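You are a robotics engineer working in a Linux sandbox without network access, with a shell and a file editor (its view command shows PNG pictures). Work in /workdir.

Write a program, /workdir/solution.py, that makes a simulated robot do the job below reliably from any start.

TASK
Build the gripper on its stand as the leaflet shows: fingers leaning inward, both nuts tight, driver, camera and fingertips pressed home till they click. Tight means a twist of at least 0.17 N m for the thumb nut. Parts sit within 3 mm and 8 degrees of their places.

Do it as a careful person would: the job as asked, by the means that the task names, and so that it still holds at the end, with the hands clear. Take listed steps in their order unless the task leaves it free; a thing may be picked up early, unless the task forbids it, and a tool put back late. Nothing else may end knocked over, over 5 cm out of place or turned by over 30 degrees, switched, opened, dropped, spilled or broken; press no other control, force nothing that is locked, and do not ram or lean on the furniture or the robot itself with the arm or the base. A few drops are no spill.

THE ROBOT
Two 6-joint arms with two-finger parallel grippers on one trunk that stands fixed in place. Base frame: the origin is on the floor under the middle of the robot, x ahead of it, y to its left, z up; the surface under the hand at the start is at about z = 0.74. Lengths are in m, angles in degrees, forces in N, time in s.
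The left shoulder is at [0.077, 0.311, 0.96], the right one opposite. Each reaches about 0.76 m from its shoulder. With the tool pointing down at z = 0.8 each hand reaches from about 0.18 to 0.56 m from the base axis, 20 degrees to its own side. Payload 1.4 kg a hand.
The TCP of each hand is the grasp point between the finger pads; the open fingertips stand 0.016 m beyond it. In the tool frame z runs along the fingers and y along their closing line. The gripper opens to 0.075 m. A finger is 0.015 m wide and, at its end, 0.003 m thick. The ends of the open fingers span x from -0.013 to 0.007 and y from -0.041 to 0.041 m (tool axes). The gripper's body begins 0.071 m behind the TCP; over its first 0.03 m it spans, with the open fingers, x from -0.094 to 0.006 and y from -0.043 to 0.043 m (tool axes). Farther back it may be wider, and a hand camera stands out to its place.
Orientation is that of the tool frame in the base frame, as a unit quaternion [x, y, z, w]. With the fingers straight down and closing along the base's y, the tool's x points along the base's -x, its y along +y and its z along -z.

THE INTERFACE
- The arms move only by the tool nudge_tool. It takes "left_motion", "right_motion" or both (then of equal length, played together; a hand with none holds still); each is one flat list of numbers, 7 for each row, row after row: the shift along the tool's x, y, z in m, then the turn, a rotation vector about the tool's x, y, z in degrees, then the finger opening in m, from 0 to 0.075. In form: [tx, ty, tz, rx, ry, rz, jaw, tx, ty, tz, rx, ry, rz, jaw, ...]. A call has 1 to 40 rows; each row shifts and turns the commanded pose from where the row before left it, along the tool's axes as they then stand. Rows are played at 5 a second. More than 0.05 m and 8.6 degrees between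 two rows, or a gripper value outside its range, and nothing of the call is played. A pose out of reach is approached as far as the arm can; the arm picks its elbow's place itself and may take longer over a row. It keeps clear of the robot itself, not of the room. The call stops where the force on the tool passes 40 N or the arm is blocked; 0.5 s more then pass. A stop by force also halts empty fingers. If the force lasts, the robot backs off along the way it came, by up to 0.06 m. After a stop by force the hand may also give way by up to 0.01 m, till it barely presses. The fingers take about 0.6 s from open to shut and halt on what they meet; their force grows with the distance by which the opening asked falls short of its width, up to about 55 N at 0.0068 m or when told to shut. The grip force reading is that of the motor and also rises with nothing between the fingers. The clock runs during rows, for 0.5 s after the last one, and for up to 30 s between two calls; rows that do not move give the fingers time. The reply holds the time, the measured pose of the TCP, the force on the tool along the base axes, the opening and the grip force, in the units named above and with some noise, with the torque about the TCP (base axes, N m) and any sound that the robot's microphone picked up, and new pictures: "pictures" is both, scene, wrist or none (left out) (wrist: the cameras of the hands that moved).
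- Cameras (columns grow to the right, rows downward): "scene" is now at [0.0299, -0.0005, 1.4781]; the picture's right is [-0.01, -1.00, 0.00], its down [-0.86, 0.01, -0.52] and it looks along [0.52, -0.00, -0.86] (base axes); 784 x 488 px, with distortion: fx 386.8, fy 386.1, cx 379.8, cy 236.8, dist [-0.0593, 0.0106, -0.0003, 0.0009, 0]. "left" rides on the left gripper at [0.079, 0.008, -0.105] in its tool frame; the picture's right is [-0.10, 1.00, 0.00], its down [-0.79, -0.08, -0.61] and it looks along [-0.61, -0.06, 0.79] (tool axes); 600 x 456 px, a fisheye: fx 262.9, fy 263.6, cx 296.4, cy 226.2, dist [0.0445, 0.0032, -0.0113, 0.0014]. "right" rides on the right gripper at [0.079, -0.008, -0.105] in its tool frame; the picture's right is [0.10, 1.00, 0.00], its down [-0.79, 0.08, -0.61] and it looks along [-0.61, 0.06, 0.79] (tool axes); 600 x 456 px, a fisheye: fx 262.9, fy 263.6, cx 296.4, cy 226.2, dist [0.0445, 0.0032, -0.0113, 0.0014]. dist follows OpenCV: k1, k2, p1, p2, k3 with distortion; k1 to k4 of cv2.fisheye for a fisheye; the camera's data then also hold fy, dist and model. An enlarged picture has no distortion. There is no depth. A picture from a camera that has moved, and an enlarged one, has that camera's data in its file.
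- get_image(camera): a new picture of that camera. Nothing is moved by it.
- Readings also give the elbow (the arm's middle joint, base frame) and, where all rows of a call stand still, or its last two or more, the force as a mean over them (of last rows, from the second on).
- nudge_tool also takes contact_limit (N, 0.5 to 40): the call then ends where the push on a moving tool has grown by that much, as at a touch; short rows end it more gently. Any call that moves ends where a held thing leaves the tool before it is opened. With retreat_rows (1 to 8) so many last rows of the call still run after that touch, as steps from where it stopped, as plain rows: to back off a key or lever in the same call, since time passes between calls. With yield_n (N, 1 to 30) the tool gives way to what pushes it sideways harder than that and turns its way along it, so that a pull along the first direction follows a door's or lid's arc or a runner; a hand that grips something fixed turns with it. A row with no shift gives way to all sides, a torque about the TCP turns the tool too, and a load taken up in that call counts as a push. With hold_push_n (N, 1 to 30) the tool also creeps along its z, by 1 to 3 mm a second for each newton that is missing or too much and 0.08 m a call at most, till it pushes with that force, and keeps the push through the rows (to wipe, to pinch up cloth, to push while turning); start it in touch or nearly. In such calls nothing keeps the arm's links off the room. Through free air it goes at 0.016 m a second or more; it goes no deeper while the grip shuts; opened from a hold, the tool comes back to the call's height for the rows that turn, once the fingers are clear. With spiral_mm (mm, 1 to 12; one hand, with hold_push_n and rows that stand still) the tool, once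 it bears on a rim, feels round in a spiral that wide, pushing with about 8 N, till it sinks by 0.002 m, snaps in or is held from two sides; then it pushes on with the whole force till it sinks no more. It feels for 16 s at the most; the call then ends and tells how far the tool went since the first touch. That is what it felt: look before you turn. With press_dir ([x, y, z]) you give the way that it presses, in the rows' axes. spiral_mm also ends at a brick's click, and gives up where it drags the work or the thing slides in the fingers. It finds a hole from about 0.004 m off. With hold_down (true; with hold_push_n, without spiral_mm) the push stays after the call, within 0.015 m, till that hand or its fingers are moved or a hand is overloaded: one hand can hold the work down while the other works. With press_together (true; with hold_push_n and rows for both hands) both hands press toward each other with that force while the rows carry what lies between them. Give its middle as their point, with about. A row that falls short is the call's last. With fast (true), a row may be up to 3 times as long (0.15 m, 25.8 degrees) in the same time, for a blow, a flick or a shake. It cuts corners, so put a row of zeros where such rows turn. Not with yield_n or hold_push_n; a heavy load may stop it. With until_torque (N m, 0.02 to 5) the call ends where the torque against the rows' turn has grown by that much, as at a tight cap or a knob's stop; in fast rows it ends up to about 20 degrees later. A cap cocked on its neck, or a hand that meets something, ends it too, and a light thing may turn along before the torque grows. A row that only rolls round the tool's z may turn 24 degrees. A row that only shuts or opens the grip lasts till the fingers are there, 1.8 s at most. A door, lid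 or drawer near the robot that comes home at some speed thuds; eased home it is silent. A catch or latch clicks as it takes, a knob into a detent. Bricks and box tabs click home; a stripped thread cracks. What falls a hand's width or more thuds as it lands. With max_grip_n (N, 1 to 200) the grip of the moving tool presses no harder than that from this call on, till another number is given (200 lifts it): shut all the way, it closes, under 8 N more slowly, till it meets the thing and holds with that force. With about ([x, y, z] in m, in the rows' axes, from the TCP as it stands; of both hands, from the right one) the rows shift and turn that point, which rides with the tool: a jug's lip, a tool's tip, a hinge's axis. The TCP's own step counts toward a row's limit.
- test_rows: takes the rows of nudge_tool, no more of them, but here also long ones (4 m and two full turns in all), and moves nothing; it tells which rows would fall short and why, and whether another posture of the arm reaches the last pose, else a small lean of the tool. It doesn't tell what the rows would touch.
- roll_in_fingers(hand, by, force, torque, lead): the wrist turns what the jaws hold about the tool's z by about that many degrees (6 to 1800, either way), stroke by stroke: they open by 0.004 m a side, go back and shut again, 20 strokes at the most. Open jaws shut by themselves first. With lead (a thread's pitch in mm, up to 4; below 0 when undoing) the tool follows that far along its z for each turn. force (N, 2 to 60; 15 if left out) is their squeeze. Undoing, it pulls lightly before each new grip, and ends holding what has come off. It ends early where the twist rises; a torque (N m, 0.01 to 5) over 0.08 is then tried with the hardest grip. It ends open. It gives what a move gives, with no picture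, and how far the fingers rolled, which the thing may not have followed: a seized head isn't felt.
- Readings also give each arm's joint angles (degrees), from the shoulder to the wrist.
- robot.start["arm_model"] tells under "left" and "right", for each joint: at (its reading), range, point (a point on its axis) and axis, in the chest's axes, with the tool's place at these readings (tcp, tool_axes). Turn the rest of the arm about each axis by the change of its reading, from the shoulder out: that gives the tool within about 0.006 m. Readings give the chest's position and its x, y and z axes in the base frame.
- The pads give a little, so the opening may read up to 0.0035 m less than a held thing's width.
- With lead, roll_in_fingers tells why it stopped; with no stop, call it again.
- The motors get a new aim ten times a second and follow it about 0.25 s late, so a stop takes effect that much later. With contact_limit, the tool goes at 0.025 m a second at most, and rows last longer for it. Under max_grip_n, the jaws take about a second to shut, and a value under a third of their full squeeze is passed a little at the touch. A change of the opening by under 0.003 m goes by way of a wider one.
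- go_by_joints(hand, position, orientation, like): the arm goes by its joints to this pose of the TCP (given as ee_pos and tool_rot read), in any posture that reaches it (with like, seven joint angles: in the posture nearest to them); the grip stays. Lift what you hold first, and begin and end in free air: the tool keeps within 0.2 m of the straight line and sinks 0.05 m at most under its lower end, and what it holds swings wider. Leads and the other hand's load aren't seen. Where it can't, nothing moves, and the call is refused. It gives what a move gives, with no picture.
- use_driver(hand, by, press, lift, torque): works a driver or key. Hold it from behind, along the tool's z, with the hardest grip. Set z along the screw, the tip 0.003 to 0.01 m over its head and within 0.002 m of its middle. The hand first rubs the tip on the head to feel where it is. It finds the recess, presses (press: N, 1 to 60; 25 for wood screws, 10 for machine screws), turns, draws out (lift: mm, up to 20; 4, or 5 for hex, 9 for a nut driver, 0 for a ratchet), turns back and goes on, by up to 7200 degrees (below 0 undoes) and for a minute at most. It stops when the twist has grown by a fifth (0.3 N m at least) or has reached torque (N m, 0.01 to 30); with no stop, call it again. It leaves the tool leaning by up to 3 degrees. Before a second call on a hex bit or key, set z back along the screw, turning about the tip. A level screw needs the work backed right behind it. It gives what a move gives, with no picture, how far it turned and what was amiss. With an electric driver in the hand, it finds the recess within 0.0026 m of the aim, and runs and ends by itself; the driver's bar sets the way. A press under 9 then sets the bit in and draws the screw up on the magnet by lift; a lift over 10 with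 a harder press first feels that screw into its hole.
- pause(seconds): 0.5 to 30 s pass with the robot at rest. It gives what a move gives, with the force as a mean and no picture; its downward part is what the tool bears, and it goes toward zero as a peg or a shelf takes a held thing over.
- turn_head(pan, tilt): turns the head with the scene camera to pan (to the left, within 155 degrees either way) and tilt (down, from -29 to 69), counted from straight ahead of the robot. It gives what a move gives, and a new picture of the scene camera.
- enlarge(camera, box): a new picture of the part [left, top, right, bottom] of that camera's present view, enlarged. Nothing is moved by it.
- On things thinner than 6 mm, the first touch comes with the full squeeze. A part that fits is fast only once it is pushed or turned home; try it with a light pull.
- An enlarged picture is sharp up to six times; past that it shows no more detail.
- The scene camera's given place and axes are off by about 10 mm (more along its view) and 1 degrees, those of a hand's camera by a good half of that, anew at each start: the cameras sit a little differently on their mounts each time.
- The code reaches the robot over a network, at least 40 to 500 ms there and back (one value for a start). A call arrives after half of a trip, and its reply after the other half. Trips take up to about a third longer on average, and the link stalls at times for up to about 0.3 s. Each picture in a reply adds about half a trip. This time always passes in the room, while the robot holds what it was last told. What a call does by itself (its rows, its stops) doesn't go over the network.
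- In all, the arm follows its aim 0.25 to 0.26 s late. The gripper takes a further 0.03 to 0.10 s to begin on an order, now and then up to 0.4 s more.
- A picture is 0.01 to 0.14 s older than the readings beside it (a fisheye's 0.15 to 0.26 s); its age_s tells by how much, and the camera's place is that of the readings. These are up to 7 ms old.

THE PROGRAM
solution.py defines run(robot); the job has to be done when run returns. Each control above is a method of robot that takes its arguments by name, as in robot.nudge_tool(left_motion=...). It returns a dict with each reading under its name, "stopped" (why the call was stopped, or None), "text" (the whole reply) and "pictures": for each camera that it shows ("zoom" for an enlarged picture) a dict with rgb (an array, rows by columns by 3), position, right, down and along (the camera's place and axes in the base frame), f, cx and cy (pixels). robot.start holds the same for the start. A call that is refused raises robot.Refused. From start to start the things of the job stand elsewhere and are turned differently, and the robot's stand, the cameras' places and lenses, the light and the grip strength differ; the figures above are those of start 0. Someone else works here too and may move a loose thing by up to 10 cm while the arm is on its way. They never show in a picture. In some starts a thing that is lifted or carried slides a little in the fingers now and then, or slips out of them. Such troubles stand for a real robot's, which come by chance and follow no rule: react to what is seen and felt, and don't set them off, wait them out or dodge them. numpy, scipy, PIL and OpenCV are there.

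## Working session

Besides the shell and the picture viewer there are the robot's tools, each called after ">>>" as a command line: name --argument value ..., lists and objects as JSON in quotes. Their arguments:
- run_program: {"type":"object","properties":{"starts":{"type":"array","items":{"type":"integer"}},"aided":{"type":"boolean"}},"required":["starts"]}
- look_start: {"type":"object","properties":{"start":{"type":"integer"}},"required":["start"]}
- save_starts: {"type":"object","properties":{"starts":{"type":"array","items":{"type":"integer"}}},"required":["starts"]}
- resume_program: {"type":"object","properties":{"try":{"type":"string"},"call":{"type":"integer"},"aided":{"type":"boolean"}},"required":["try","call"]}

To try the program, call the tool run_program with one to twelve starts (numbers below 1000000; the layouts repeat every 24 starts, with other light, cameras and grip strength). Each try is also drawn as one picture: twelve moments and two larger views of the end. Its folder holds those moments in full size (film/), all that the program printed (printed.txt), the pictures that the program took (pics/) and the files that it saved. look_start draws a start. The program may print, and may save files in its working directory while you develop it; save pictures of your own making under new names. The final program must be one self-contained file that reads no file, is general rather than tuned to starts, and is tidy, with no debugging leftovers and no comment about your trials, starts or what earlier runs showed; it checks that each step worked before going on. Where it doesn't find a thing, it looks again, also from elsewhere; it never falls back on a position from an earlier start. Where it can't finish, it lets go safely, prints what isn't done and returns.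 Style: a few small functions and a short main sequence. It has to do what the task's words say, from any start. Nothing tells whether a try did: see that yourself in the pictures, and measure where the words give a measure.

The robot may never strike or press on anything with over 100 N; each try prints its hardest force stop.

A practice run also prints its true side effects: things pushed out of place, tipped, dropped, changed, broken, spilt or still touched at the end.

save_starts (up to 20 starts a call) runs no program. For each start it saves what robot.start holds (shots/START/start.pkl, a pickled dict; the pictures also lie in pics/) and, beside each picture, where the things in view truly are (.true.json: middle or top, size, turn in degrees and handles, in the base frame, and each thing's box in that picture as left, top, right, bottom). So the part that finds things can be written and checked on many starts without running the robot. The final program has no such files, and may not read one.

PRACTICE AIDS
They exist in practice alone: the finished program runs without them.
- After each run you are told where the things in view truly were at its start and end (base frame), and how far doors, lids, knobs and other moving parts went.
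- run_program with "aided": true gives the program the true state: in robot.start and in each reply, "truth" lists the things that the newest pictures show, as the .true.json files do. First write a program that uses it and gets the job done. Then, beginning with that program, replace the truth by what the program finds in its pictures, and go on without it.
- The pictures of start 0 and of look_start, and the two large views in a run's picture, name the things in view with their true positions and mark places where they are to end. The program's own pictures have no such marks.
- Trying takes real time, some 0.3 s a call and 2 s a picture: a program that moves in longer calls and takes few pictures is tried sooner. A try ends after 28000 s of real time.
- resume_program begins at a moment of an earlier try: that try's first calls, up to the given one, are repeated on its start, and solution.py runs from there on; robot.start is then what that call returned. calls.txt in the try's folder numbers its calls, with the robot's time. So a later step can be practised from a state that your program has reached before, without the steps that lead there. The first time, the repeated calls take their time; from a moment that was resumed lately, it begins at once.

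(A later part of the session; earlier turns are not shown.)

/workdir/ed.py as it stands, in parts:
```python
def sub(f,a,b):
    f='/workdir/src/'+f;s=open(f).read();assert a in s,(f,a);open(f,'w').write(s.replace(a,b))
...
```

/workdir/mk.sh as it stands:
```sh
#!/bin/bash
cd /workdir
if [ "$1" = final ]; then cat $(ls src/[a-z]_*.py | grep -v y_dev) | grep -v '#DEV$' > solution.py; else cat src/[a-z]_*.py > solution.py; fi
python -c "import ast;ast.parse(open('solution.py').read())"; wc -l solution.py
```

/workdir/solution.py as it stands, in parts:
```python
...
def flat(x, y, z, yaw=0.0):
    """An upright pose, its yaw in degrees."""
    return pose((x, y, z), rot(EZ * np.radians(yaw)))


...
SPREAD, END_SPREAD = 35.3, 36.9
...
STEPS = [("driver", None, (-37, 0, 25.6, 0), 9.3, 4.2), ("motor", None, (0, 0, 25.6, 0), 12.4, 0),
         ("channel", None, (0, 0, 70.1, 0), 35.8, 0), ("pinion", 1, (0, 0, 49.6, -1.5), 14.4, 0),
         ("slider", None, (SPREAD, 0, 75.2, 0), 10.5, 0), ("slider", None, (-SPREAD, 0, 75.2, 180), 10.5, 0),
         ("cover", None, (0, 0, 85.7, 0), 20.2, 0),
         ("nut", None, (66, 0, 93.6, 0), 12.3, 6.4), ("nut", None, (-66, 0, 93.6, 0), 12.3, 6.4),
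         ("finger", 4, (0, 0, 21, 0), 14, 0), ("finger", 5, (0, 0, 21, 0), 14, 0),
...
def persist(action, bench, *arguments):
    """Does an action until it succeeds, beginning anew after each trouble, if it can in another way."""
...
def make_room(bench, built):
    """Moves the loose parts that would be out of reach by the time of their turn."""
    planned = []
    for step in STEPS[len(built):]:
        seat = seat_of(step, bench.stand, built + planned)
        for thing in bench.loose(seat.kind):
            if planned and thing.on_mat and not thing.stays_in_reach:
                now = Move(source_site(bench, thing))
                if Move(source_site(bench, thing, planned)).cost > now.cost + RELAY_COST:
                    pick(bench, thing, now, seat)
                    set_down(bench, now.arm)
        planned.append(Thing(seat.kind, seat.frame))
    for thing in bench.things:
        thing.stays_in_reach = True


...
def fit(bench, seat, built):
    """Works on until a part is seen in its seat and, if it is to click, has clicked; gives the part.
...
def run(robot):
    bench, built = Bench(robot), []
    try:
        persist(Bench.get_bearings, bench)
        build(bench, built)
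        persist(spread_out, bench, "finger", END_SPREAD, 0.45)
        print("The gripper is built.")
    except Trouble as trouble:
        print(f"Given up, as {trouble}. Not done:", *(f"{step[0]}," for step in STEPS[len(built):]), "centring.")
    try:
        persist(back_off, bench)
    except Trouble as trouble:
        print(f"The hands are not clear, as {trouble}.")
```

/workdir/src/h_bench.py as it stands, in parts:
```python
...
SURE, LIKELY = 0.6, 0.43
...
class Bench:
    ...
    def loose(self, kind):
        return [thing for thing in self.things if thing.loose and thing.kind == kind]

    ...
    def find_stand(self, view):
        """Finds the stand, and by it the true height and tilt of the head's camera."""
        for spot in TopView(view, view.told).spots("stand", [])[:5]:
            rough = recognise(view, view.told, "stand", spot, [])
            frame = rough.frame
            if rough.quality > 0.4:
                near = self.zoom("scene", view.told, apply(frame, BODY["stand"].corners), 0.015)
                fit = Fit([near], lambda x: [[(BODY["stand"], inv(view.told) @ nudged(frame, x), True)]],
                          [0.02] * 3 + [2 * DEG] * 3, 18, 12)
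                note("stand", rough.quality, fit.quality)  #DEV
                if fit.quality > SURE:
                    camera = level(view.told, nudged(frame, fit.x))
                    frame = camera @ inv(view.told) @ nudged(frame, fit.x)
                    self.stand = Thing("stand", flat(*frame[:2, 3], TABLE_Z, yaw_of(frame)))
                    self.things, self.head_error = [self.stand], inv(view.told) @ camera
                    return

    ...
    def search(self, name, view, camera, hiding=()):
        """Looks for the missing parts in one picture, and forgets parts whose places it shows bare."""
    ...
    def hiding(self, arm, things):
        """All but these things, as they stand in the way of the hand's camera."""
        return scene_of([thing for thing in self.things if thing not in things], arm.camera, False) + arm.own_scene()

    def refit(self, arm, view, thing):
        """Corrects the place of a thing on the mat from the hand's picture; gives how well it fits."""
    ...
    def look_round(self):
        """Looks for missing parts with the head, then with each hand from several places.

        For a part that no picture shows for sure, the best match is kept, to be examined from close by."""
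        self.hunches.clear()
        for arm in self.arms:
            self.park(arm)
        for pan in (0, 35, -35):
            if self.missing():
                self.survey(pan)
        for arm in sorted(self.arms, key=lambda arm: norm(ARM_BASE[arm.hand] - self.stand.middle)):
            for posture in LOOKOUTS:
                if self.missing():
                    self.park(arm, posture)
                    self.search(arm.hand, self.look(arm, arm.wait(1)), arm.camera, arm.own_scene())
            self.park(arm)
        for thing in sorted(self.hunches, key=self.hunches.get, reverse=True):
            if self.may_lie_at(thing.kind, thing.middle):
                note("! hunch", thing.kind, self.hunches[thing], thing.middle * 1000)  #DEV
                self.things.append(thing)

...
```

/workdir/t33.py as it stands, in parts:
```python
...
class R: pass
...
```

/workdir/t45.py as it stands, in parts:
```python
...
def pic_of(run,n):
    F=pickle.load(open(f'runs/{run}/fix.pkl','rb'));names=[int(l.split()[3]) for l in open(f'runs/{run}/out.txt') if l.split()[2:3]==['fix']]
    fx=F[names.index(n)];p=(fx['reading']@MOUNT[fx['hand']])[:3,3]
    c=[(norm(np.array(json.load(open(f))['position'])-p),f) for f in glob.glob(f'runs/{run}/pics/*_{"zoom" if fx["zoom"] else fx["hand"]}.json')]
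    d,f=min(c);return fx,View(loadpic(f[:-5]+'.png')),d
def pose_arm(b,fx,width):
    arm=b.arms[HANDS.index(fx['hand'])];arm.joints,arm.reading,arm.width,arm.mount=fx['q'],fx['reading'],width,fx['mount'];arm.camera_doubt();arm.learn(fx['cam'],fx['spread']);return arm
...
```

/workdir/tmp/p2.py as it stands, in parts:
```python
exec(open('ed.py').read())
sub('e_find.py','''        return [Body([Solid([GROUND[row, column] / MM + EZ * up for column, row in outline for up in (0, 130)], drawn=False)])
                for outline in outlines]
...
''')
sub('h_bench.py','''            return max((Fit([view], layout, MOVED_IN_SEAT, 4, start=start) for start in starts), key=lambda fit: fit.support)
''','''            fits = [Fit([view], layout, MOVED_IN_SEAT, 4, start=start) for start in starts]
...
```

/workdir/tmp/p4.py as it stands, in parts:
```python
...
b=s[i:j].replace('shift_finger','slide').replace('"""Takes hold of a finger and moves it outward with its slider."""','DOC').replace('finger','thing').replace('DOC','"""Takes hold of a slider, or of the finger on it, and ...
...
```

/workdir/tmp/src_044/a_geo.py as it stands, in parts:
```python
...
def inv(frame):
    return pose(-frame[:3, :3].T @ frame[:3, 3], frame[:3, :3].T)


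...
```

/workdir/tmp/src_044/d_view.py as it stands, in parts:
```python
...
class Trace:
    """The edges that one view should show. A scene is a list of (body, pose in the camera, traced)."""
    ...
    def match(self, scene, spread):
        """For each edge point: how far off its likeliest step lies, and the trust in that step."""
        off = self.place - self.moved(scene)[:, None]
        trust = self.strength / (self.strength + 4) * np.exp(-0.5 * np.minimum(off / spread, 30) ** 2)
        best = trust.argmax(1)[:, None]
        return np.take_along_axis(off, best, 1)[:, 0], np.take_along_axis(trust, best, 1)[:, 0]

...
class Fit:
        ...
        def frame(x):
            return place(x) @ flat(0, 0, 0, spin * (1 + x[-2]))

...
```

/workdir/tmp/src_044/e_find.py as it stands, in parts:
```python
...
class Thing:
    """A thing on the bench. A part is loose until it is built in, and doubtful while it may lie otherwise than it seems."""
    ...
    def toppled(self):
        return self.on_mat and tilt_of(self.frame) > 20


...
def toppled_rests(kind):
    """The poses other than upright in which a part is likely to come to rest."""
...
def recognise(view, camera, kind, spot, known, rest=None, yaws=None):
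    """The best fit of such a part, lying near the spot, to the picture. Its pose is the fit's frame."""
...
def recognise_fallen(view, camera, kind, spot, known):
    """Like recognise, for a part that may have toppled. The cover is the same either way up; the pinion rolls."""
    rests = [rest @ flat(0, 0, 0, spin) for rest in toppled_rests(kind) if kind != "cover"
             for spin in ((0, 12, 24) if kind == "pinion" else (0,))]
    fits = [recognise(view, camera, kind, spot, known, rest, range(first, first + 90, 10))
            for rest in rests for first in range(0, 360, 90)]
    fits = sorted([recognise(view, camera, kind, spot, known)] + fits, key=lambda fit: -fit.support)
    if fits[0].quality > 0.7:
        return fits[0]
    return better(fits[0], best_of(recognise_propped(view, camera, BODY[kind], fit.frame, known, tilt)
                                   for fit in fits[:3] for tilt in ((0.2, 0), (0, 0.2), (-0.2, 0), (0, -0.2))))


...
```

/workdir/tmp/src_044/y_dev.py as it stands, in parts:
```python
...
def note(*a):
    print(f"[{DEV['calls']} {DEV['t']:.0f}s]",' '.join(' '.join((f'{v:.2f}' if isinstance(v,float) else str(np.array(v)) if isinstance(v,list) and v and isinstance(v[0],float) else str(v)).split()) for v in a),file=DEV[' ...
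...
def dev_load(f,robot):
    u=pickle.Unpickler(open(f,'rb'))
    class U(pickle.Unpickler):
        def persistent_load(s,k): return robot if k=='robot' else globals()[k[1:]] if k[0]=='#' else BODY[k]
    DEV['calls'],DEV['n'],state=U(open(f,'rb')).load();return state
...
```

>>> run_program --starts '[172,168,153]' --aided true

```text
start 172: the program ran to its end; ended at 432 s after 207 calls; force stops 0; side effects: none; picture: runs/046_start172/film.png
truly, at the start (base frame, m): gear motor middle [0.358, 0.201, 0.772], turned 129.0 degrees; guide channel middle [0.16, 0.492, 0.748], turned -92.0 degrees; pinion middle [0.255, 0.725, 0.751], turned -59.0 degrees; slotted cover middle [0.519, 0.088, 0.744], turned 173.0 degrees; toothed slider middle [0.247, 0.403, 0.757], turned -45.0 degrees; gripper finger middle [0.298, 0.346, 0.774], turned -106.0 degrees; toothed slider middle [0.316, 0.601, 0.757], turned 25.0 degrees; gripper finger middle [0.541, 0.448, 0.774], turned 35.0 degrees; motor driver middle [0.433, 0.246, 0.756], turned -29.0 degrees; thumb nut middle [0.498, 0.471, 0.747], turned 129.0 degrees; rubber fingertip middle [0.281, 0.25, 0.753], turned 68.0 degrees; thumb nut middle [0.551, 0.264, 0.747], turned -150.0 degrees; rubber fingertip middle [0.541, 0.384, 0.753], turned 57.0 degrees; palm camera middle [0.115, 0.626, 0.754], turned 25.0 degrees; leaflet middle [0.515, 0.692, 0.873], turned -43.0 degrees
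truly, at the end (base frame, m): gear motor middle [0.413, 0.414, 0.798], turned 81.0 degrees; guide channel middle [0.16, 0.492, 0.748], turned -92.0 degrees; pinion middle [0.255, 0.725, 0.751], turned -59.0 degrees; slotted cover middle [0.519, 0.088, 0.744], turned 173.0 degrees; toothed slider middle [0.247, 0.403, 0.757], turned -45.0 degrees; gripper finger middle [0.298, 0.346, 0.774], turned -106.0 degrees; toothed slider middle [0.316, 0.601, 0.757], turned 25.0 degrees; gripper finger middle [0.541, 0.448, 0.774], turned 35.0 degrees; motor driver middle [0.387, 0.44, 0.783], turned -46.0 degrees; thumb nut middle [0.498, 0.471, 0.747], turned 129.0 degrees; rubber fingertip middle [0.281, 0.25, 0.753], turned 68.0 degrees; thumb nut middle [0.551, 0.264, 0.747], turned -150.0 degrees; rubber fingertip middle [0.541, 0.384, 0.753], turned 57.0 degrees; palm camera middle [0.115, 0.626, 0.754], turned 25.0 degrees
trouble: the hand does not get round the channel
trouble: the hand does not get round the channel
trouble: the hand does not get round the channel
trouble: the hand does not get round the channel
trouble: the hand does not get round the channel
trouble: the hand does not get round the channel
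trouble: the hand does not get round the channel
trouble: the hand does not get round the channel
Given up, as the hand does not get round the channel. Not done: channel, pinion, slider, slider, cover, nut, nut, finger, finger, fingertip, fingertip, camera, centring.

start 168: the program ran to its end; ended at 412 s after 244 calls; force stops 0; side effects: none; picture: runs/046_start168/film.png
truly, at the start (base frame, m): gear motor middle [0.664, 0.273, 0.772], turned 158.0 degrees; guide channel middle [0.423, 0.511, 0.748], turned -128.0 degrees; pinion middle [0.714, 0.276, 0.751], turned 86.0 degrees; slotted cover middle [0.408, -0.27, 0.744], turned -122.0 degrees; toothed slider middle [0.416, -0.042, 0.757], turned -105.0 degrees; gripper finger middle [0.626, 0.002, 0.774], turned -11.0 degrees; toothed slider middle [0.414, 0.276, 0.757], turned -69.0 degrees; gripper finger middle [0.548, -0.194, 0.774], turned 81.0 degrees; motor driver middle [0.778, 0.337, 0.756], turned -62.0 degrees; thumb nut middle [0.305, -0.227, 0.747], turned -98.0 degrees; rubber fingertip middle [0.325, -0.055, 0.753], turned -108.0 degrees; thumb nut middle [0.354, 0.17, 0.747], turned 103.0 degrees; rubber fingertip middle [0.474, -0.152, 0.753], turned -136.0 degrees; palm camera middle [0.613, 0.176, 0.754], turned 26.0 degrees
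truly, at the end (base frame, m): gear motor middle [0.535, 0.05, 0.798], turned 172.0 degrees; guide channel middle [0.535, 0.05, 0.818], turned -90.0 degrees; pinion middle [0.714, 0.276, 0.751], turned 86.0 degrees; slotted cover middle [0.408, -0.27, 0.744], turned -122.0 degrees; toothed slider middle [0.416, -0.042, 0.757], turned -105.0 degrees; gripper finger middle [0.626, 0.002, 0.774], turned -11.0 degrees; toothed slider middle [0.414, 0.276, 0.757], turned -69.0 degrees; gripper finger middle [0.548, -0.194, 0.774], turned 81.0 degrees; motor driver middle [0.535, 0.087, 0.783], turned -90.0 degrees; thumb nut middle [0.305, -0.227, 0.747], turned -98.0 degrees; rubber fingertip middle [0.325, -0.055, 0.753], turned -108.0 degrees; thumb nut middle [0.354, 0.17, 0.747], turned 103.0 degrees; rubber fingertip middle [0.474, -0.152, 0.753], turned -136.0 degrees; palm camera middle [0.613, 0.176, 0.754], turned 26.0 degrees
trouble: the channel slipped out of the fingers
The gripper is built.

start 153: the program ran to its end; ended at 333 s after 206 calls; force stops 0; side effects: none; picture: runs/046_start153/film.png
truly, at the start (base frame, m): gear motor middle [0.564, 0.199, 0.772], turned -116.0 degrees; guide channel middle [0.32, 0.366, 0.748], turned -8.0 degrees; pinion middle [0.599, -0.051, 0.751], turned 91.0 degrees; slotted cover middle [0.416, -0.454, 0.744], turned -73.0 degrees; toothed slider middle [0.323, 0.177, 0.757], turned 158.0 degrees; gripper finger middle [0.525, -0.114, 0.774], turned -61.0 degrees; toothed slider middle [0.323, 0.079, 0.757], turned -88.0 degrees; gripper finger middle [0.285, -0.361, 0.774], turned -146.0 degrees; motor driver middle [0.331, 0.265, 0.756], turned -94.0 degrees; thumb nut middle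 [0.256, -0.204, 0.747], turned -7.0 degrees; rubber fingertip middle [0.372, -0.257, 0.753], turned 99.0 degrees; thumb nut middle [0.394, 0.058, 0.747], turned -1.0 degrees; rubber fingertip middle [0.504, -0.247, 0.753], turned 61.0 degrees; palm camera middle [0.313, -0.116, 0.754], turned -130.0 degrees; leaflet middle [0.74, -0.171, 0.873], turned -93.0 degrees
truly, at the end (base frame, m): gear motor middle [0.435, -0.1, 0.798], turned -176.0 degrees; guide channel middle [0.435, -0.1, 0.818], turned 90.0 degrees; pinion middle [0.599, -0.051, 0.751], turned 91.0 degrees; slotted cover middle [0.416, -0.454, 0.744], turned -73.0 degrees; toothed slider middle [0.323, 0.177, 0.757], turned 158.0 degrees; gripper finger middle [0.525, -0.114, 0.774], turned -61.0 degrees; toothed slider middle [0.323, 0.079, 0.757], turned -88.0 degrees; gripper finger middle [0.285, -0.361, 0.774], turned -146.0 degrees; motor driver middle [0.435, -0.063, 0.783], turned 90.0 degrees; thumb nut middle [0.256, -0.204, 0.747], turned -7.0 degrees; rubber fingertip middle [0.372, -0.257, 0.753], turned 99.0 degrees; thumb nut middle [0.394, 0.058, 0.747], turned -1.0 degrees; rubber fingertip middle [0.504, -0.247, 0.753], turned 61.0 degrees; palm camera middle [0.313, -0.116, 0.754], turned -130.0 degrees
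The gripper is built.
```

```bash
cd /workdir && ./mk.sh final; for s in 172 168 153; do echo == $s; grep -h "! \|TROUBLE\|=====\|SEAT\|END\|missing" runs/046_start$s/out.txt | cut -c1-170; done
```

```text
2149 solution.py
== 172
[117 143s] ! hunch motor 0.87 [363.94 201.11 772. ]
[117 143s] ! hunch channel 0.66 [170.95 498.78 747.8 ]
[117 143s] missing []
[120 151s] ! identify motor 0.77 [364.06 201.36 772. ] [0. 0. 1.] ([0.358, 0.201, 0.772], 0)
[122 160s] ! identify channel 0.69 [167.48 495.73 751.32] [ 0. 0.12 -0.99] ([0.16, 0.492, 0.748], 0)
[122 160s] ===== driver True left 10 [ 0. 0. 20.] 40.00 0.12 skew 0.00
[139 213s] SEAT [0.09 0.13 0.53] [ 0.03 -0.29 -0.34] lag [ 0.2 -0.3 -0.1 0.5 -0.2 -0.1] b 90 F [ 1.7 1.2 -2.9] q 0.69
[140 216s] ===== motor True left 10 [ 0. 0. 28.] 32.00 0.00 skew 0.00
[159 264s] SEAT [-0.45 0.04 0.16] [ 0.03 -0.11 0.06] lag [-0. -0.2 -0.7 0.9 -0.2 0.2] b 82 F [ 0.9 -0.3 -4.1] q 0.75
[160 266s] ===== channel True left 162 [18. 0.01 10.93] 55.70 6.63 skew 0.00
[162 281s] TROUBLE the hand does not get round the channel
[165 288s] ===== channel True left 156 [0.01 0.5 6.86] 55.70 8.42 skew 0.00
[168 300s] TROUBLE the hand does not get round the channel
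[171 308s] ===== channel True left 162 [18.01 0.45 7.22] 55.70 10.81 skew 0.00
[174 320s] TROUBLE the hand does not get round the channel
[177 328s] ===== channel True left 150 [-17.99 0.53 6.57] 55.70 12.49 skew 0.00
[181 344s] TROUBLE the hand does not get round the channel
[184 351s] ===== channel True left 162 [18.01 0.45 7.22] 55.70 14.45 skew 0.00
[187 364s] TROUBLE the hand does not get round the channel
[190 371s] ===== channel True left 150 [-17.99 0.53 6.57] 55.70 16.09 skew 0.00
[193 385s] TROUBLE the hand does not get round the channel
[196 392s] ===== channel True left 162 [18.01 0.45 7.22] 55.70 18.01 skew 0.00
[198 402s] TROUBLE the hand does not get round the channel
[201 410s] ===== channel True left 150 [-17.99 0.53 6.57] 55.70 19.71 skew 0.00
[205 426s] TROUBLE the hand does not get round the channel
[207 432s] END pics 159 real 347.29 cpu 85.84
== 168
[115 100s] ! hunch channel 0.96 [410.01 506.09 747.8 ]
[115 100s] ! hunch motor 0.90 [651.11 267.43 772. ]
[115 100s] missing []
[118 107s] ! identify channel 0.67 [410.11 506.25 747.8 ] [-0. -0. 1.] ([0.423, 0.511, 0.748], 0)
[120 114s] ! identify motor 0.84 [650.39 267.2 772. ] [0. 0. 1.] ([0.664, 0.273, 0.772], 0)
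[120 114s] ===== driver True left 54 [ 0. 17. 26.] 16.00 11.77 skew -16.00
[125 134s] ! down driver [500. 360.] 0
[131 153s] ===== driver True left 10 [ 0. 0. 20.] 40.00 1.52 skew 0.00
[155 204s] SEAT [-0.01 -0.09 0.17] [-0.27 -0.04 -0.13] lag [-0. -0.3 -0.4 0.6 0. 0.3] b 43 F [ 1.2 -0.5 -4. ] q 0.87
[156 206s] ===== motor True left 34 [ 0. 0. 28.] 32.00 1.91 skew 0.00
[176 259s] SEAT [-0.02 0.18 0.4 ] [-0.08 0.06 0.13] lag [ 0.1 -0.4 -0.1 0.6 -0.3 0.2] b 54 F [ 3. -2.2 -2.5] q 0.76
[177 260s] ===== channel True left 38 [ 0. 0. 11.] 55.70 3.09 skew 0.00
[184 283s] ! moved channel 8 to [419. 518.] tilt 0
[184 283s] TROUBLE the channel slipped out of the fingers
[192 298s] ! identify channel 0.83 [406.8 513.67 747.8 ] [0. 0. 1.] ([0.419, 0.518, 0.748], 0)
[192 298s] ===== channel True left 10 [ 0. 0. 11.] 55.70 4.56 skew 0.00
[242 401s] SEAT [ 0.26 -0.21 -0.13] [ 0.13 0.35 -0.24] lag [ 0. -0.5 0.2 0. -0.4 -0.1] b 32 F [-1. -0.1 -2.7] q 0.87
[244 412s] END pics 172 real 384.48 cpu 85.20
== 153
[115 104s] ! hunch motor 0.89 [553.72 187.91 772. ]
[115 104s] ! hunch channel 0.83 [309.86 355.3 747.8 ]
[115 104s] missing []
[118 113s] ! identify motor 0.85 [553.17 188.32 772. ] [0. 0. 1.] ([0.564, 0.199, 0.772], 0)
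[120 119s] ! identify channel 0.74 [309.94 356.03 747.8 ] [0. 0. 1.] ([0.32, 0.366, 0.748], 0)
[120 119s] ===== driver True left 22 [ 0. 0. 20.] 40.00 1.47 skew 0.00
[152 190s] SEAT [ 0.06 -0.05 0.34] [-0.09 -0.16 0.1 ] lag [ 0. -0.4 0.1 0. 0. -0.1] b 40 F [ 8.5 -7.6 -1.9] q 0.79
[153 191s] ===== motor True left 26 [ 0. 0. 28.] 32.00 0.86 skew 0.00
[171 238s] SEAT [-0.19 0.08 -0.1 ] [-0.07 -0.02 0.04] lag [ 0. -0.6 0.1 0.2 -0.3 0.2] b 37 F [ 0.4 -0.7 -3.8] q 0.75
[172 240s] ===== channel True left 0 [ 0. 0. 11.] 55.70 0.09 skew 0.00
[177 258s] ! down channel [420. 160.] 0
[182 270s] ===== channel True right 34 [ 0. 0. 11.] 55.70 1.69 skew 0.00
[204 323s] SEAT [0.15 0.08 0.56] [-0.02 -0.04 -0.23] lag [-0.1 -0.4 -0. 0.2 -0. 0.3] b 83 F [ 0.8 -1.4 -3.1] q 0.70
[206 333s] END pics 149 real 307.68 cpu 65.15
```

```bash
cd /workdir && grep -n -B6 -A3 "identify channel" runs/046_start172/out.txt | cut -c1-170; cat > t61.py <<'E'
exec(open('t45.py').read().split("if __name__=='__main__':\n  run")[0])
run='046_start172';b,built=dev_load(glob.glob(f'runs/{run}/ck_0_*')[0],R())
L=open(f'runs/{run}/out.txt').read().split('\n');i=[k for k,l in enumerate(L) if 'identify channel' in l][0]
n=[int(l.split()[3]) for l in L[:i] if l.split()[2:3]==['fix']][-1]
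fx,v,d=pic_of(run,n);arm=pose_arm(b,fx,.067);print(n,d)
th=b.loose('channel')[0];hid=b.hiding(arm,[th]);cam=arm.camera
ims=[]
def show(f):
    sc=[(th.body,inv(cam)@f.frame,True)]+hid
    tr=Trace(v,sc);im=v.rgb.copy();tr.search(sc,2.5);off,_=tr.match(sc,.8)
    for p,e in zip(tr.origin,off): cv2.circle(im,(int(round(p[0])),int(round(p[1]))),1,(0,255,0) if abs(e)<.8 else (255,0,0),-1)
    ims.append(im[...,::-1]);print(f.quality,f.support,f.frame[:3,3]*1000,f.frame[2,:3])
show(recognise(v,cam,'channel',th.middle,hid))
for rest in toppled_rests('channel'):
    f=recognise(v,cam,'channel',th.middle,hid,rest,range(0,360,10));print('  rest',rest[2,:3],f.quality,f.support)
show(recognise_fallen(v,cam,'channel',th.middle,hid))
print(b.refit(arm,v,th),th.middle)
cv2.imwrite('tmp/m172c.png',np.hstack(ims))
E
python t61.py
```

```text
104-[119 151s] fix 17 left fisheye 0.68 [ 0.02 -2.11 -2.43] [-0.37 0.32 0.28]
105-[120 151s] fix 18 left zoom 0.78 [-0.47 -0.17 0.26] [0.17 0.11 0.13]
106-[120 151s] ! identify motor 0.77 [364.06 201.36 772. ] [0. 0. 1.] ([0.358, 0.201, 0.772], 0)
107-[121 160s] fix 19 left fisheye 0.51 [1.67 1.35 0.16] [-0.11 -0.85 -0.23]
108-[122 160s] fix 20 left zoom 0.65 [-2.8 -1.05 -0.27] [-0.1 0.23 -0. ]
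109-[122 160s] refit channel [-0. -0.04 -0. ] -0.01 0.02 0.69 104.25
110:[122 160s] ! identify channel 0.69 [167.48 495.73 751.32] [ 0. 0.12 -0.99] ([0.16, 0.492, 0.748], 0)
111-[122 160s] ===== driver True left 10 [ 0. 0. 20.] 40.00 0.12 skew 0.00
112-[123 175s] fix 21 left fisheye 0.75 [-1.33 -0.88 -0.48] [0.16 0.13 0.01]
113-[123 175s] refit driver [-0.18 0.04 -0. ] 0.09 0.25 0.77 89.00
20 0.0014330140504875625
0.5619834710743802 81.30000000000001 [170.99 496.89 740.  ] [0. 0. 1.]
  rest [ 0.  0. -1.] 0.6235827664399093 76.55
0.6893424036281179 105.54999999999998 [166.55 495.78 759.06] [ 0.    0.12 -0.99]
[117 0s] refit channel [ 0.15 -1.92 0. ] 0.11 -0.22 0.51 45.45
0.5132127955493742 [0.17 0.5  0.75]
```

View /workdir/tmp/m172c.png

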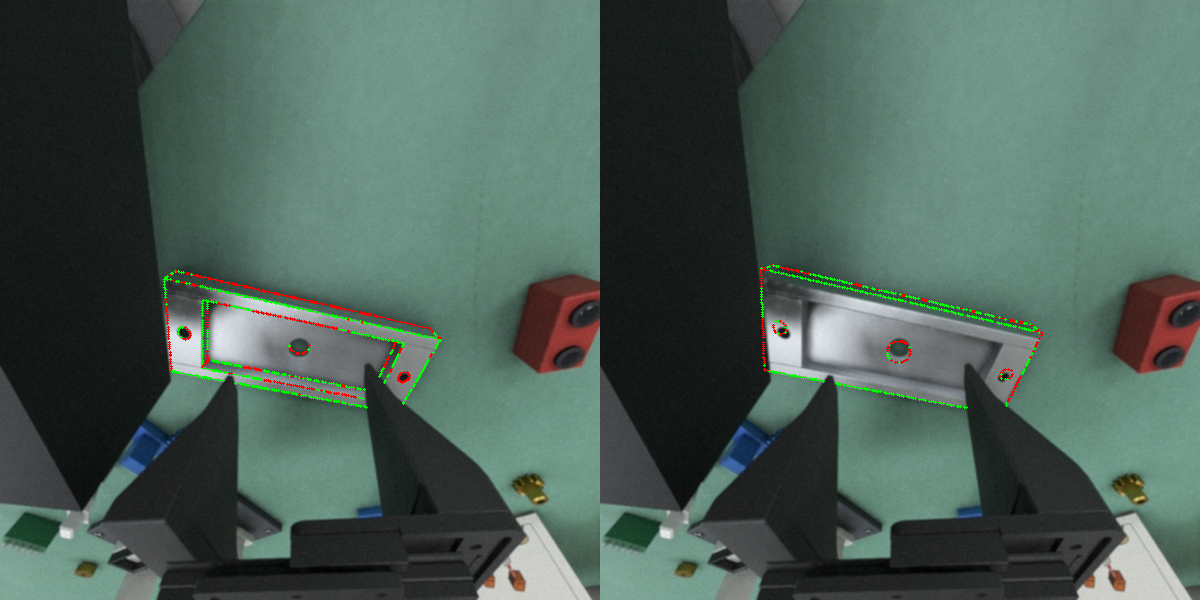

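```bash
cd /workdir && python - <<'E'
exec(open('ed.py').read())
sub('h_bench.py','''                    if fit.quality > SURE:
                        self.things.append(Thing(kind, fit.frame, not self.untouched))
                    elif fit.quality > LIKELY:
                        self.hunches[Thing(kind, fit.frame, True)] = fit.quality
''','''                    thing = Thing(kind, fit.frame, not self.untouched)
                    if fit.quality > SURE:
                        self.things.append(thing)
                    elif fit.quality > LIKELY:
                        self.hunches[thing] = fit.quality
''')
sub('h_bench.py',"the best match is kept, to be examined from close by.","the best match is kept until a hand has seen it from close by.")
sub('e_find.py','''    """Like recognise, for a part that may have toppled. The cover is the same either way up; the pinion rolls."""
    rests = [rest @ flat(0, 0, 0, spin) for rest in toppled_rests(kind) if kind != "cover"
''','''    """Like recognise, for a part that may have toppled. Channel and cover are too flat for that; the pinion rolls."""
    rests = [rest @ flat(0, 0, 0, spin) for rest in toppled_rests(kind) if kind not in ("channel", "cover")
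''')
E
./mk.sh && python - <<'E'
s=open('solution.py').read()
a="""                    if fit.quality > SURE:
                        self.things.append(thing)"""
assert a in s
s=s.replace(a,a.replace("> SURE","> SURE and (kind not in ('channel',) or not self.untouched)"))
s=s.replace("for step in STEPS[len(built):]:\n        dev_save","for step in STEPS[len(built):3]:\n        dev_save")
s=s.replace("""        persist(spread_out, bench, "finger", END_SPREAD, 0.45)\n""","")
open('solution.py','w').write(s)
E
```

```text
2278 solution.py
```

>>> run_program --starts '[172,148]' --aided true

```text
start 172: the program ran to its end; ended at 293 s after 147 calls; force stops 0; side effects: none; picture: runs/047_start172/film.png
truly, at the start (base frame, m): gear motor middle [0.358, 0.201, 0.772], turned 129.0 degrees; guide channel middle [0.16, 0.492, 0.748], turned -92.0 degrees; pinion middle [0.255, 0.725, 0.751], turned -59.0 degrees; slotted cover middle [0.519, 0.088, 0.744], turned 173.0 degrees; toothed slider middle [0.247, 0.403, 0.757], turned -45.0 degrees; gripper finger middle [0.298, 0.346, 0.774], turned -106.0 degrees; toothed slider middle [0.316, 0.601, 0.757], turned 25.0 degrees; gripper finger middle [0.541, 0.448, 0.774], turned 35.0 degrees; motor driver middle [0.433, 0.246, 0.756], turned -29.0 degrees; thumb nut middle [0.498, 0.471, 0.747], turned 129.0 degrees; rubber fingertip middle [0.281, 0.25, 0.753], turned 68.0 degrees; thumb nut middle [0.551, 0.264, 0.747], turned -150.0 degrees; rubber fingertip middle [0.541, 0.384, 0.753], turned 57.0 degrees; palm camera middle [0.115, 0.626, 0.754], turned 25.0 degrees; leaflet middle [0.515, 0.692, 0.873], turned -43.0 degrees
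truly, at the end (base frame, m): gear motor middle [0.413, 0.414, 0.798], turned 82.0 degrees; guide channel middle [0.414, 0.413, 0.818], turned -45.0 degrees; pinion middle [0.255, 0.725, 0.751], turned -59.0 degrees; slotted cover middle [0.519, 0.088, 0.744], turned 173.0 degrees; toothed slider middle [0.247, 0.403, 0.757], turned -45.0 degrees; gripper finger middle [0.298, 0.346, 0.774], turned -106.0 degrees; toothed slider middle [0.316, 0.601, 0.757], turned 25.0 degrees; gripper finger middle [0.541, 0.448, 0.774], turned 35.0 degrees; motor driver middle [0.387, 0.44, 0.783], turned -45.0 degrees; thumb nut middle [0.498, 0.471, 0.747], turned 129.0 degrees; rubber fingertip middle [0.281, 0.25, 0.753], turned 68.0 degrees; thumb nut middle [0.551, 0.264, 0.747], turned -150.0 degrees; rubber fingertip middle [0.541, 0.384, 0.753], turned 57.0 degrees
The gripper is built.

start 148: the program ran to its end; ended at 310 s after 138 calls; force stops 0; side effects: none; picture: runs/047_start148/film.png
truly, at the start (base frame, m): gear motor middle [0.358, 0.201, 0.772], turned 129.0 degrees; guide channel middle [0.16, 0.492, 0.748], turned -92.0 degrees; pinion middle [0.255, 0.725, 0.751], turned -59.0 degrees; slotted cover middle [0.519, 0.088, 0.744], turned 173.0 degrees; toothed slider middle [0.247, 0.403, 0.757], turned -45.0 degrees; gripper finger middle [0.298, 0.346, 0.774], turned -106.0 degrees; toothed slider middle [0.316, 0.601, 0.757], turned 25.0 degrees; gripper finger middle [0.541, 0.448, 0.774], turned 35.0 degrees; motor driver middle [0.433, 0.246, 0.756], turned -29.0 degrees; rubber fingertip middle [0.281, 0.25, 0.753], turned 68.0 degrees; thumb nut middle [0.551, 0.264, 0.747], turned -150.0 degrees; rubber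 fingertip middle [0.541, 0.384, 0.753], turned 57.0 degrees; palm camera middle [0.115, 0.626, 0.754], turned 25.0 degrees
truly, at the end (base frame, m): gear motor middle [0.413, 0.413, 0.798], turned 84.0 degrees; guide channel middle [0.413, 0.414, 0.818], turned 135.0 degrees; pinion middle [0.255, 0.725, 0.751], turned -59.0 degrees; slotted cover middle [0.519, 0.088, 0.744], turned 173.0 degrees; toothed slider middle [0.247, 0.403, 0.757], turned -45.0 degrees; gripper finger middle [0.298, 0.346, 0.774], turned -106.0 degrees; toothed slider middle [0.316, 0.601, 0.757], turned 25.0 degrees; gripper finger middle [0.541, 0.448, 0.774], turned 35.0 degrees; motor driver middle [0.387, 0.44, 0.783], turned -45.0 degrees; thumb nut middle [0.498, 0.471, 0.747], turned 129.0 degrees; rubber fingertip middle [0.281, 0.25, 0.753], turned 68.0 degrees; thumb nut middle [0.551, 0.264, 0.747], turned -150.0 degrees; rubber fingertip middle [0.541, 0.384, 0.753], turned 57.0 degrees; palm camera middle [0.115, 0.626, 0.754], turned 25.0 degrees
The gripper is built.
```

```bash
cd /workdir && ./mk.sh final; for s in 172 148; do echo == $s; grep -h "! \|TROUBLE\|=====\|SEAT\|END\|missing\|refit channel" runs/047_start$s/out.txt | cut -c1-170; done
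```

```text
2150 solution.py
== 172
[83 130s] ! hunch channel 0.64 [170.94 498.58 747.8 ]
[83 130s] missing []
[84 131s] ===== driver True left 10 [ 0. 0. 20.] 40.00 0.12 skew 0.00
[103 177s] SEAT [0.02 0.18 0.49] [-0.07 -0.15 0.09] lag [ 0.1 -0.4 -0. 0.2 -0.5 0.2] b 90 F [ 1.6 0.4 -4.3] q 0.71
[104 180s] ===== motor True left 10 [ 0. 0. 28.] 32.00 0.00 skew 0.00
[124 228s] SEAT [-0.15 0.16 0.2 ] [0.04 0.01 0.04] lag [ 0.1 -0.4 0.1 0.3 -0.4 0.5] b 81 F [ 0.5 0.4 -3.2] q 0.73
[125 231s] ===== channel True left 20 [ 0. 0. 11.] 55.70 2.71 skew 0.00
[126 240s] refit channel [-0.1 -1.56 0. ] -0.06 -0.32 0.78 201.45
[127 244s] refit channel [ 0.02 -0.08 0. ] -0.16 -0.17 0.84 301.15
[128 247s] refit channel [-0. -0.07 0. ] 0.00 -0.12 0.85 311.30
[129 250s] refit channel [0.09 0.09 0. ] 0.25 -0.27 0.84 305.65
[145 285s] SEAT [-0.15 -0.21 0.24] [ 0.21 -0.16 -0.13] lag [-0.1 -0.2 -0.2 0.2 -0.3 0.2] b 98 F [-0.6 -1.4 -2. ] q 0.78
[147 292s] END pics 102 real 246.15 cpu 66.19
== 148
[79 141s] ! hunch channel 0.86 [156.2 491.24 747.8 ]
[79 141s] missing []
[80 143s] ===== driver True left 10 [ 0. 0. 20.] 40.00 0.12 skew 0.00
[97 190s] SEAT [0.08 0.11 0.35] [ 0.32 -0.1 -0.06] lag [ 0. -0.2 -0.2 0.4 -0.2 0.3] b 91 F [ 0.7 0.3 -3. ] q 0.75
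[98 192s] ===== motor True left 10 [ 0. 0. 28.] 32.00 0.00 skew 0.00
[114 236s] SEAT [-0.36 -0.3 0.59] [ 0.16 0.04 -0.08] lag [-0.1 -0.1 -0. 0. -0.2 0.2] b 82 F [-0.3 -0.2 -3. ] q 0.80
[115 239s] ===== channel True left 10 [18. 0. 11.] 55.70 1.67 skew 0.00
[116 249s] refit channel [0.06 0.3 0. ] -0.07 -0.24 0.79 192.70
[117 252s] refit channel [ 0.02 -0.02 0. ] -0.08 -0.10 0.84 307.05
[118 255s] refit channel [0.31 0.11 0. ] 0.05 -0.20 0.84 304.75
[136 300s] SEAT [-0.23 -0.14 0.3 ] [ 0.02 0.2 -0.17] lag [-0.1 0.1 -0.6 0.7 0.3 -0. ] b 59 F [ 0.2 0. -3.9] q 0.87
[138 310s] END pics 95 real 246.14 cpu 61.67
```

```bash
cd /workdir && python tmp/lint.py; for d in runs/0{2,3,4}*_start*; do n=$(wc -l < $d/calls.txt); s=$(grep -c "slipped" $d/printed.txt); if [ $s -gt 0 ]; then echo "$d calls=$n DROP=$(grep -m1 '^DROP' $d/solution.py) :: $(grep slipped $d/printed.txt | grep -o 'the [a-z]* slipped' | awk '{print $2}' | uniq | tr '\n' ' ') :: $(tail -1 $d/printed.txt | cut -c1-70)"; fi; done; for r in 026 027 028 029 030 031 032 033 034 035 036 037 038 044; do echo -n "$r:$(ls -d runs/${r}_start* 2>/dev/null | wc -l) "; done
```

```text
unused top ['run']
unused attrs []
undefined ['trouble']
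long []
comments ["# The elbow's room counts for less: nearly straight it is unsteady, and folded up it makes friction read as a great force.", '# The turn in degrees after which a part looks the same; 0 for a round part.', "# Against the mat: lightness, red less green and blue less green (logarithms), and the patch's area in mm2.", '        height = BODY[kind].middle[2] * (1.25 if kind == "motor" else 0.7)  # The motor\'s sides mirror the mat.', "# How far off things may be: each joint, the bench's place and turn, and the tool's place and turn in one posture.", "# Turns that take up the play of the joints that gravity leaves slack, and the joints' stiffness in N m per radian.", '# Where the pads may take each part: point (mm), ways to face, width (mm), and a cost for the poorer ones.', '# Postures of the left arm from which its camera overlooks the mat; in the first it is out of the way.', '# How far off a part may be, usually and at worst: on the mat, in the grip, and in its seat.', '# How the jaws may meet a part on the mat: how far askew (degrees), how much wider than it (mm), and at what cost.', "# How far from the middle the sliders' posts go in, and where they end (mm): the fingers sag inward within their", '# play, so the posts have to end a little farther out for sliders and fingertips alike to be near their places.', '# Each part, the step whose part bears it (else the stand), its place on that (mm and degrees), and the heights (mm)', '# at which it meets the rim and at which it has to be pressed or turned to go on.']
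[(20, '__init__'), (20, 'fit_part'), (20, 'recognise'), (21, 'get_bearings'), (21, 'reach_for'), (21, 'stroke'), (25, 'find_way'), (25, 'fit')]
runs/024_start28 calls=599 DROP= :: fingertip  :: trouble: no fingertip is in sight and within reach
runs/025_start42 calls=773 DROP= :: camera  :: trouble: no camera is in sight and within reach
runs/028_start16 calls=631 DROP= :: channel  :: The gripper is built.
runs/029_start14 calls=813 DROP=DROP=0.6 :: nut finger  :: The gripper is built.
runs/029_start16 calls=761 DROP=DROP=0.6 :: nut camera  :: The gripper is built.
runs/029_start22 calls=817 DROP=DROP=0.6 :: motor finger  :: The gripper is built.
runs/029_start25 calls=635 DROP=DROP=0.6 :: cover  :: The gripper is built.
runs/029_start31 calls=169 DROP=DROP=0.6 :: pinion  :: Given up, as no pinion is in sight and within reach. Not done: pinion,
runs/029_start34 calls=376 DROP=DROP=0.6 :: channel slider nut  :: Given up, as no nut is in sight and within reach. Not done: nut, finge
runs/029_start39 calls=152 DROP=DROP=0.6 :: pinion  :: Given up, as no pinion is in sight and within reach. Not done: pinion,
runs/031_start96 calls=885 DROP=DROP=0 :: cover  :: The gripper is built.
runs/033_start100 calls=599 DROP=DROP=0 :: nut  :: The gripper is built.
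runs/033_start102 calls=461 DROP=DROP=0 :: fingertip nut  :: Given up, as stopped in row 1 (left hand): the force on the tool passe
runs/033_start108 calls=726 DROP=DROP=0 :: channel  :: The gripper is built.
runs/038_start142 calls=587 DROP=DROP=0 :: cover  :: The gripper is built.
runs/038_start144 calls=687 DROP=DROP=0 :: channel  :: The gripper is built.
runs/044_start151 calls=625 DROP= :: cover  :: The gripper is built.
runs/044_start168 calls=303 DROP= :: driver  :: Given up, as no driver is in sight and within reach. Not done: driver,
runs/046_start168 calls=244 DROP=DROP=0 :: channel  :: The gripper is built.
026:4 027:4 028:7 029:10 030:10 031:12 032:6 033:12 034:1 035:6 036:5 037:12 038:8 044:12 
```

```bash
cd /workdir && ./mk.sh final && cp solution.py tmp/final_048.py && rm -rf tmp/src_048 && cp -r src tmp/src_048 && grep -c "DEV\|note(\|truth\|pickle\|open(" solution.py; diff tmp/final_044.py solution.py
```

```text
2150 solution.py
0
749,750c749,750
<     """Like recognise, for a part that may have toppled. The cover is the same either way up; the pinion rolls."""
<     rests = [rest @ flat(0, 0, 0, spin) for rest in toppled_rests(kind) if kind != "cover"
---
>     """Like recognise, for a part that may have toppled. Channel and cover are too flat for that; the pinion rolls."""
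>     rests = [rest @ flat(0, 0, 0, spin) for rest in toppled_rests(kind) if kind not in ("channel", "cover")
1174c1174
< SURE = 0.6
---
> SURE, LIKELY = 0.6, 0.43
1193c1193
<         self.mat, self.untouched = np.zeros(GROUND.shape[:2], bool), True
---
>         self.mat, self.untouched, self.hunches = np.zeros(GROUND.shape[:2], bool), True, {}
1198a1199,1201
>     def may_lie_at(self, kind, spot):
>         return kind in self.missing() and all(norm((thing.middle - spot)[:2]) > 0.012 for thing in self.things)
> 
1259c1262
<                 if kind in self.missing() and all(norm((t.middle - spot)[:2]) > 0.012 for t in self.things):
---
>                 if self.may_lie_at(kind, spot):
1262a1266
>                     thing = Thing(kind, fit.frame, not self.untouched)
1264c1268,1270
<                         self.things.append(Thing(kind, fit.frame, not self.untouched))
---
>                         self.things.append(thing)
>                     elif fit.quality > LIKELY:
>                         self.hunches[thing] = fit.quality
1487,1490c1493,1494
<     def look_round(self, kinds=KIT):
<         """Looks for missing parts of these kinds: with the head, then with each hand from several places."""
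<         def lacking():
<             return set(kinds) & set(self.missing())
---
>     def look_round(self):
>         """Looks for missing parts with the head, then with each hand from several places.
1491a1496,1497
>         For a part that no picture shows for sure, the best match is kept until a hand has seen it from close by."""
>         self.hunches.clear()
1495c1501
<             if lacking():
---
>             if self.missing():
1499c1505
<                 if lacking():
---
>                 if self.missing():
1502a1509,1511
>         for thing in sorted(self.hunches, key=self.hunches.get, reverse=True):
>             if self.may_lie_at(thing.kind, thing.middle):
>                 self.things.append(thing)
```

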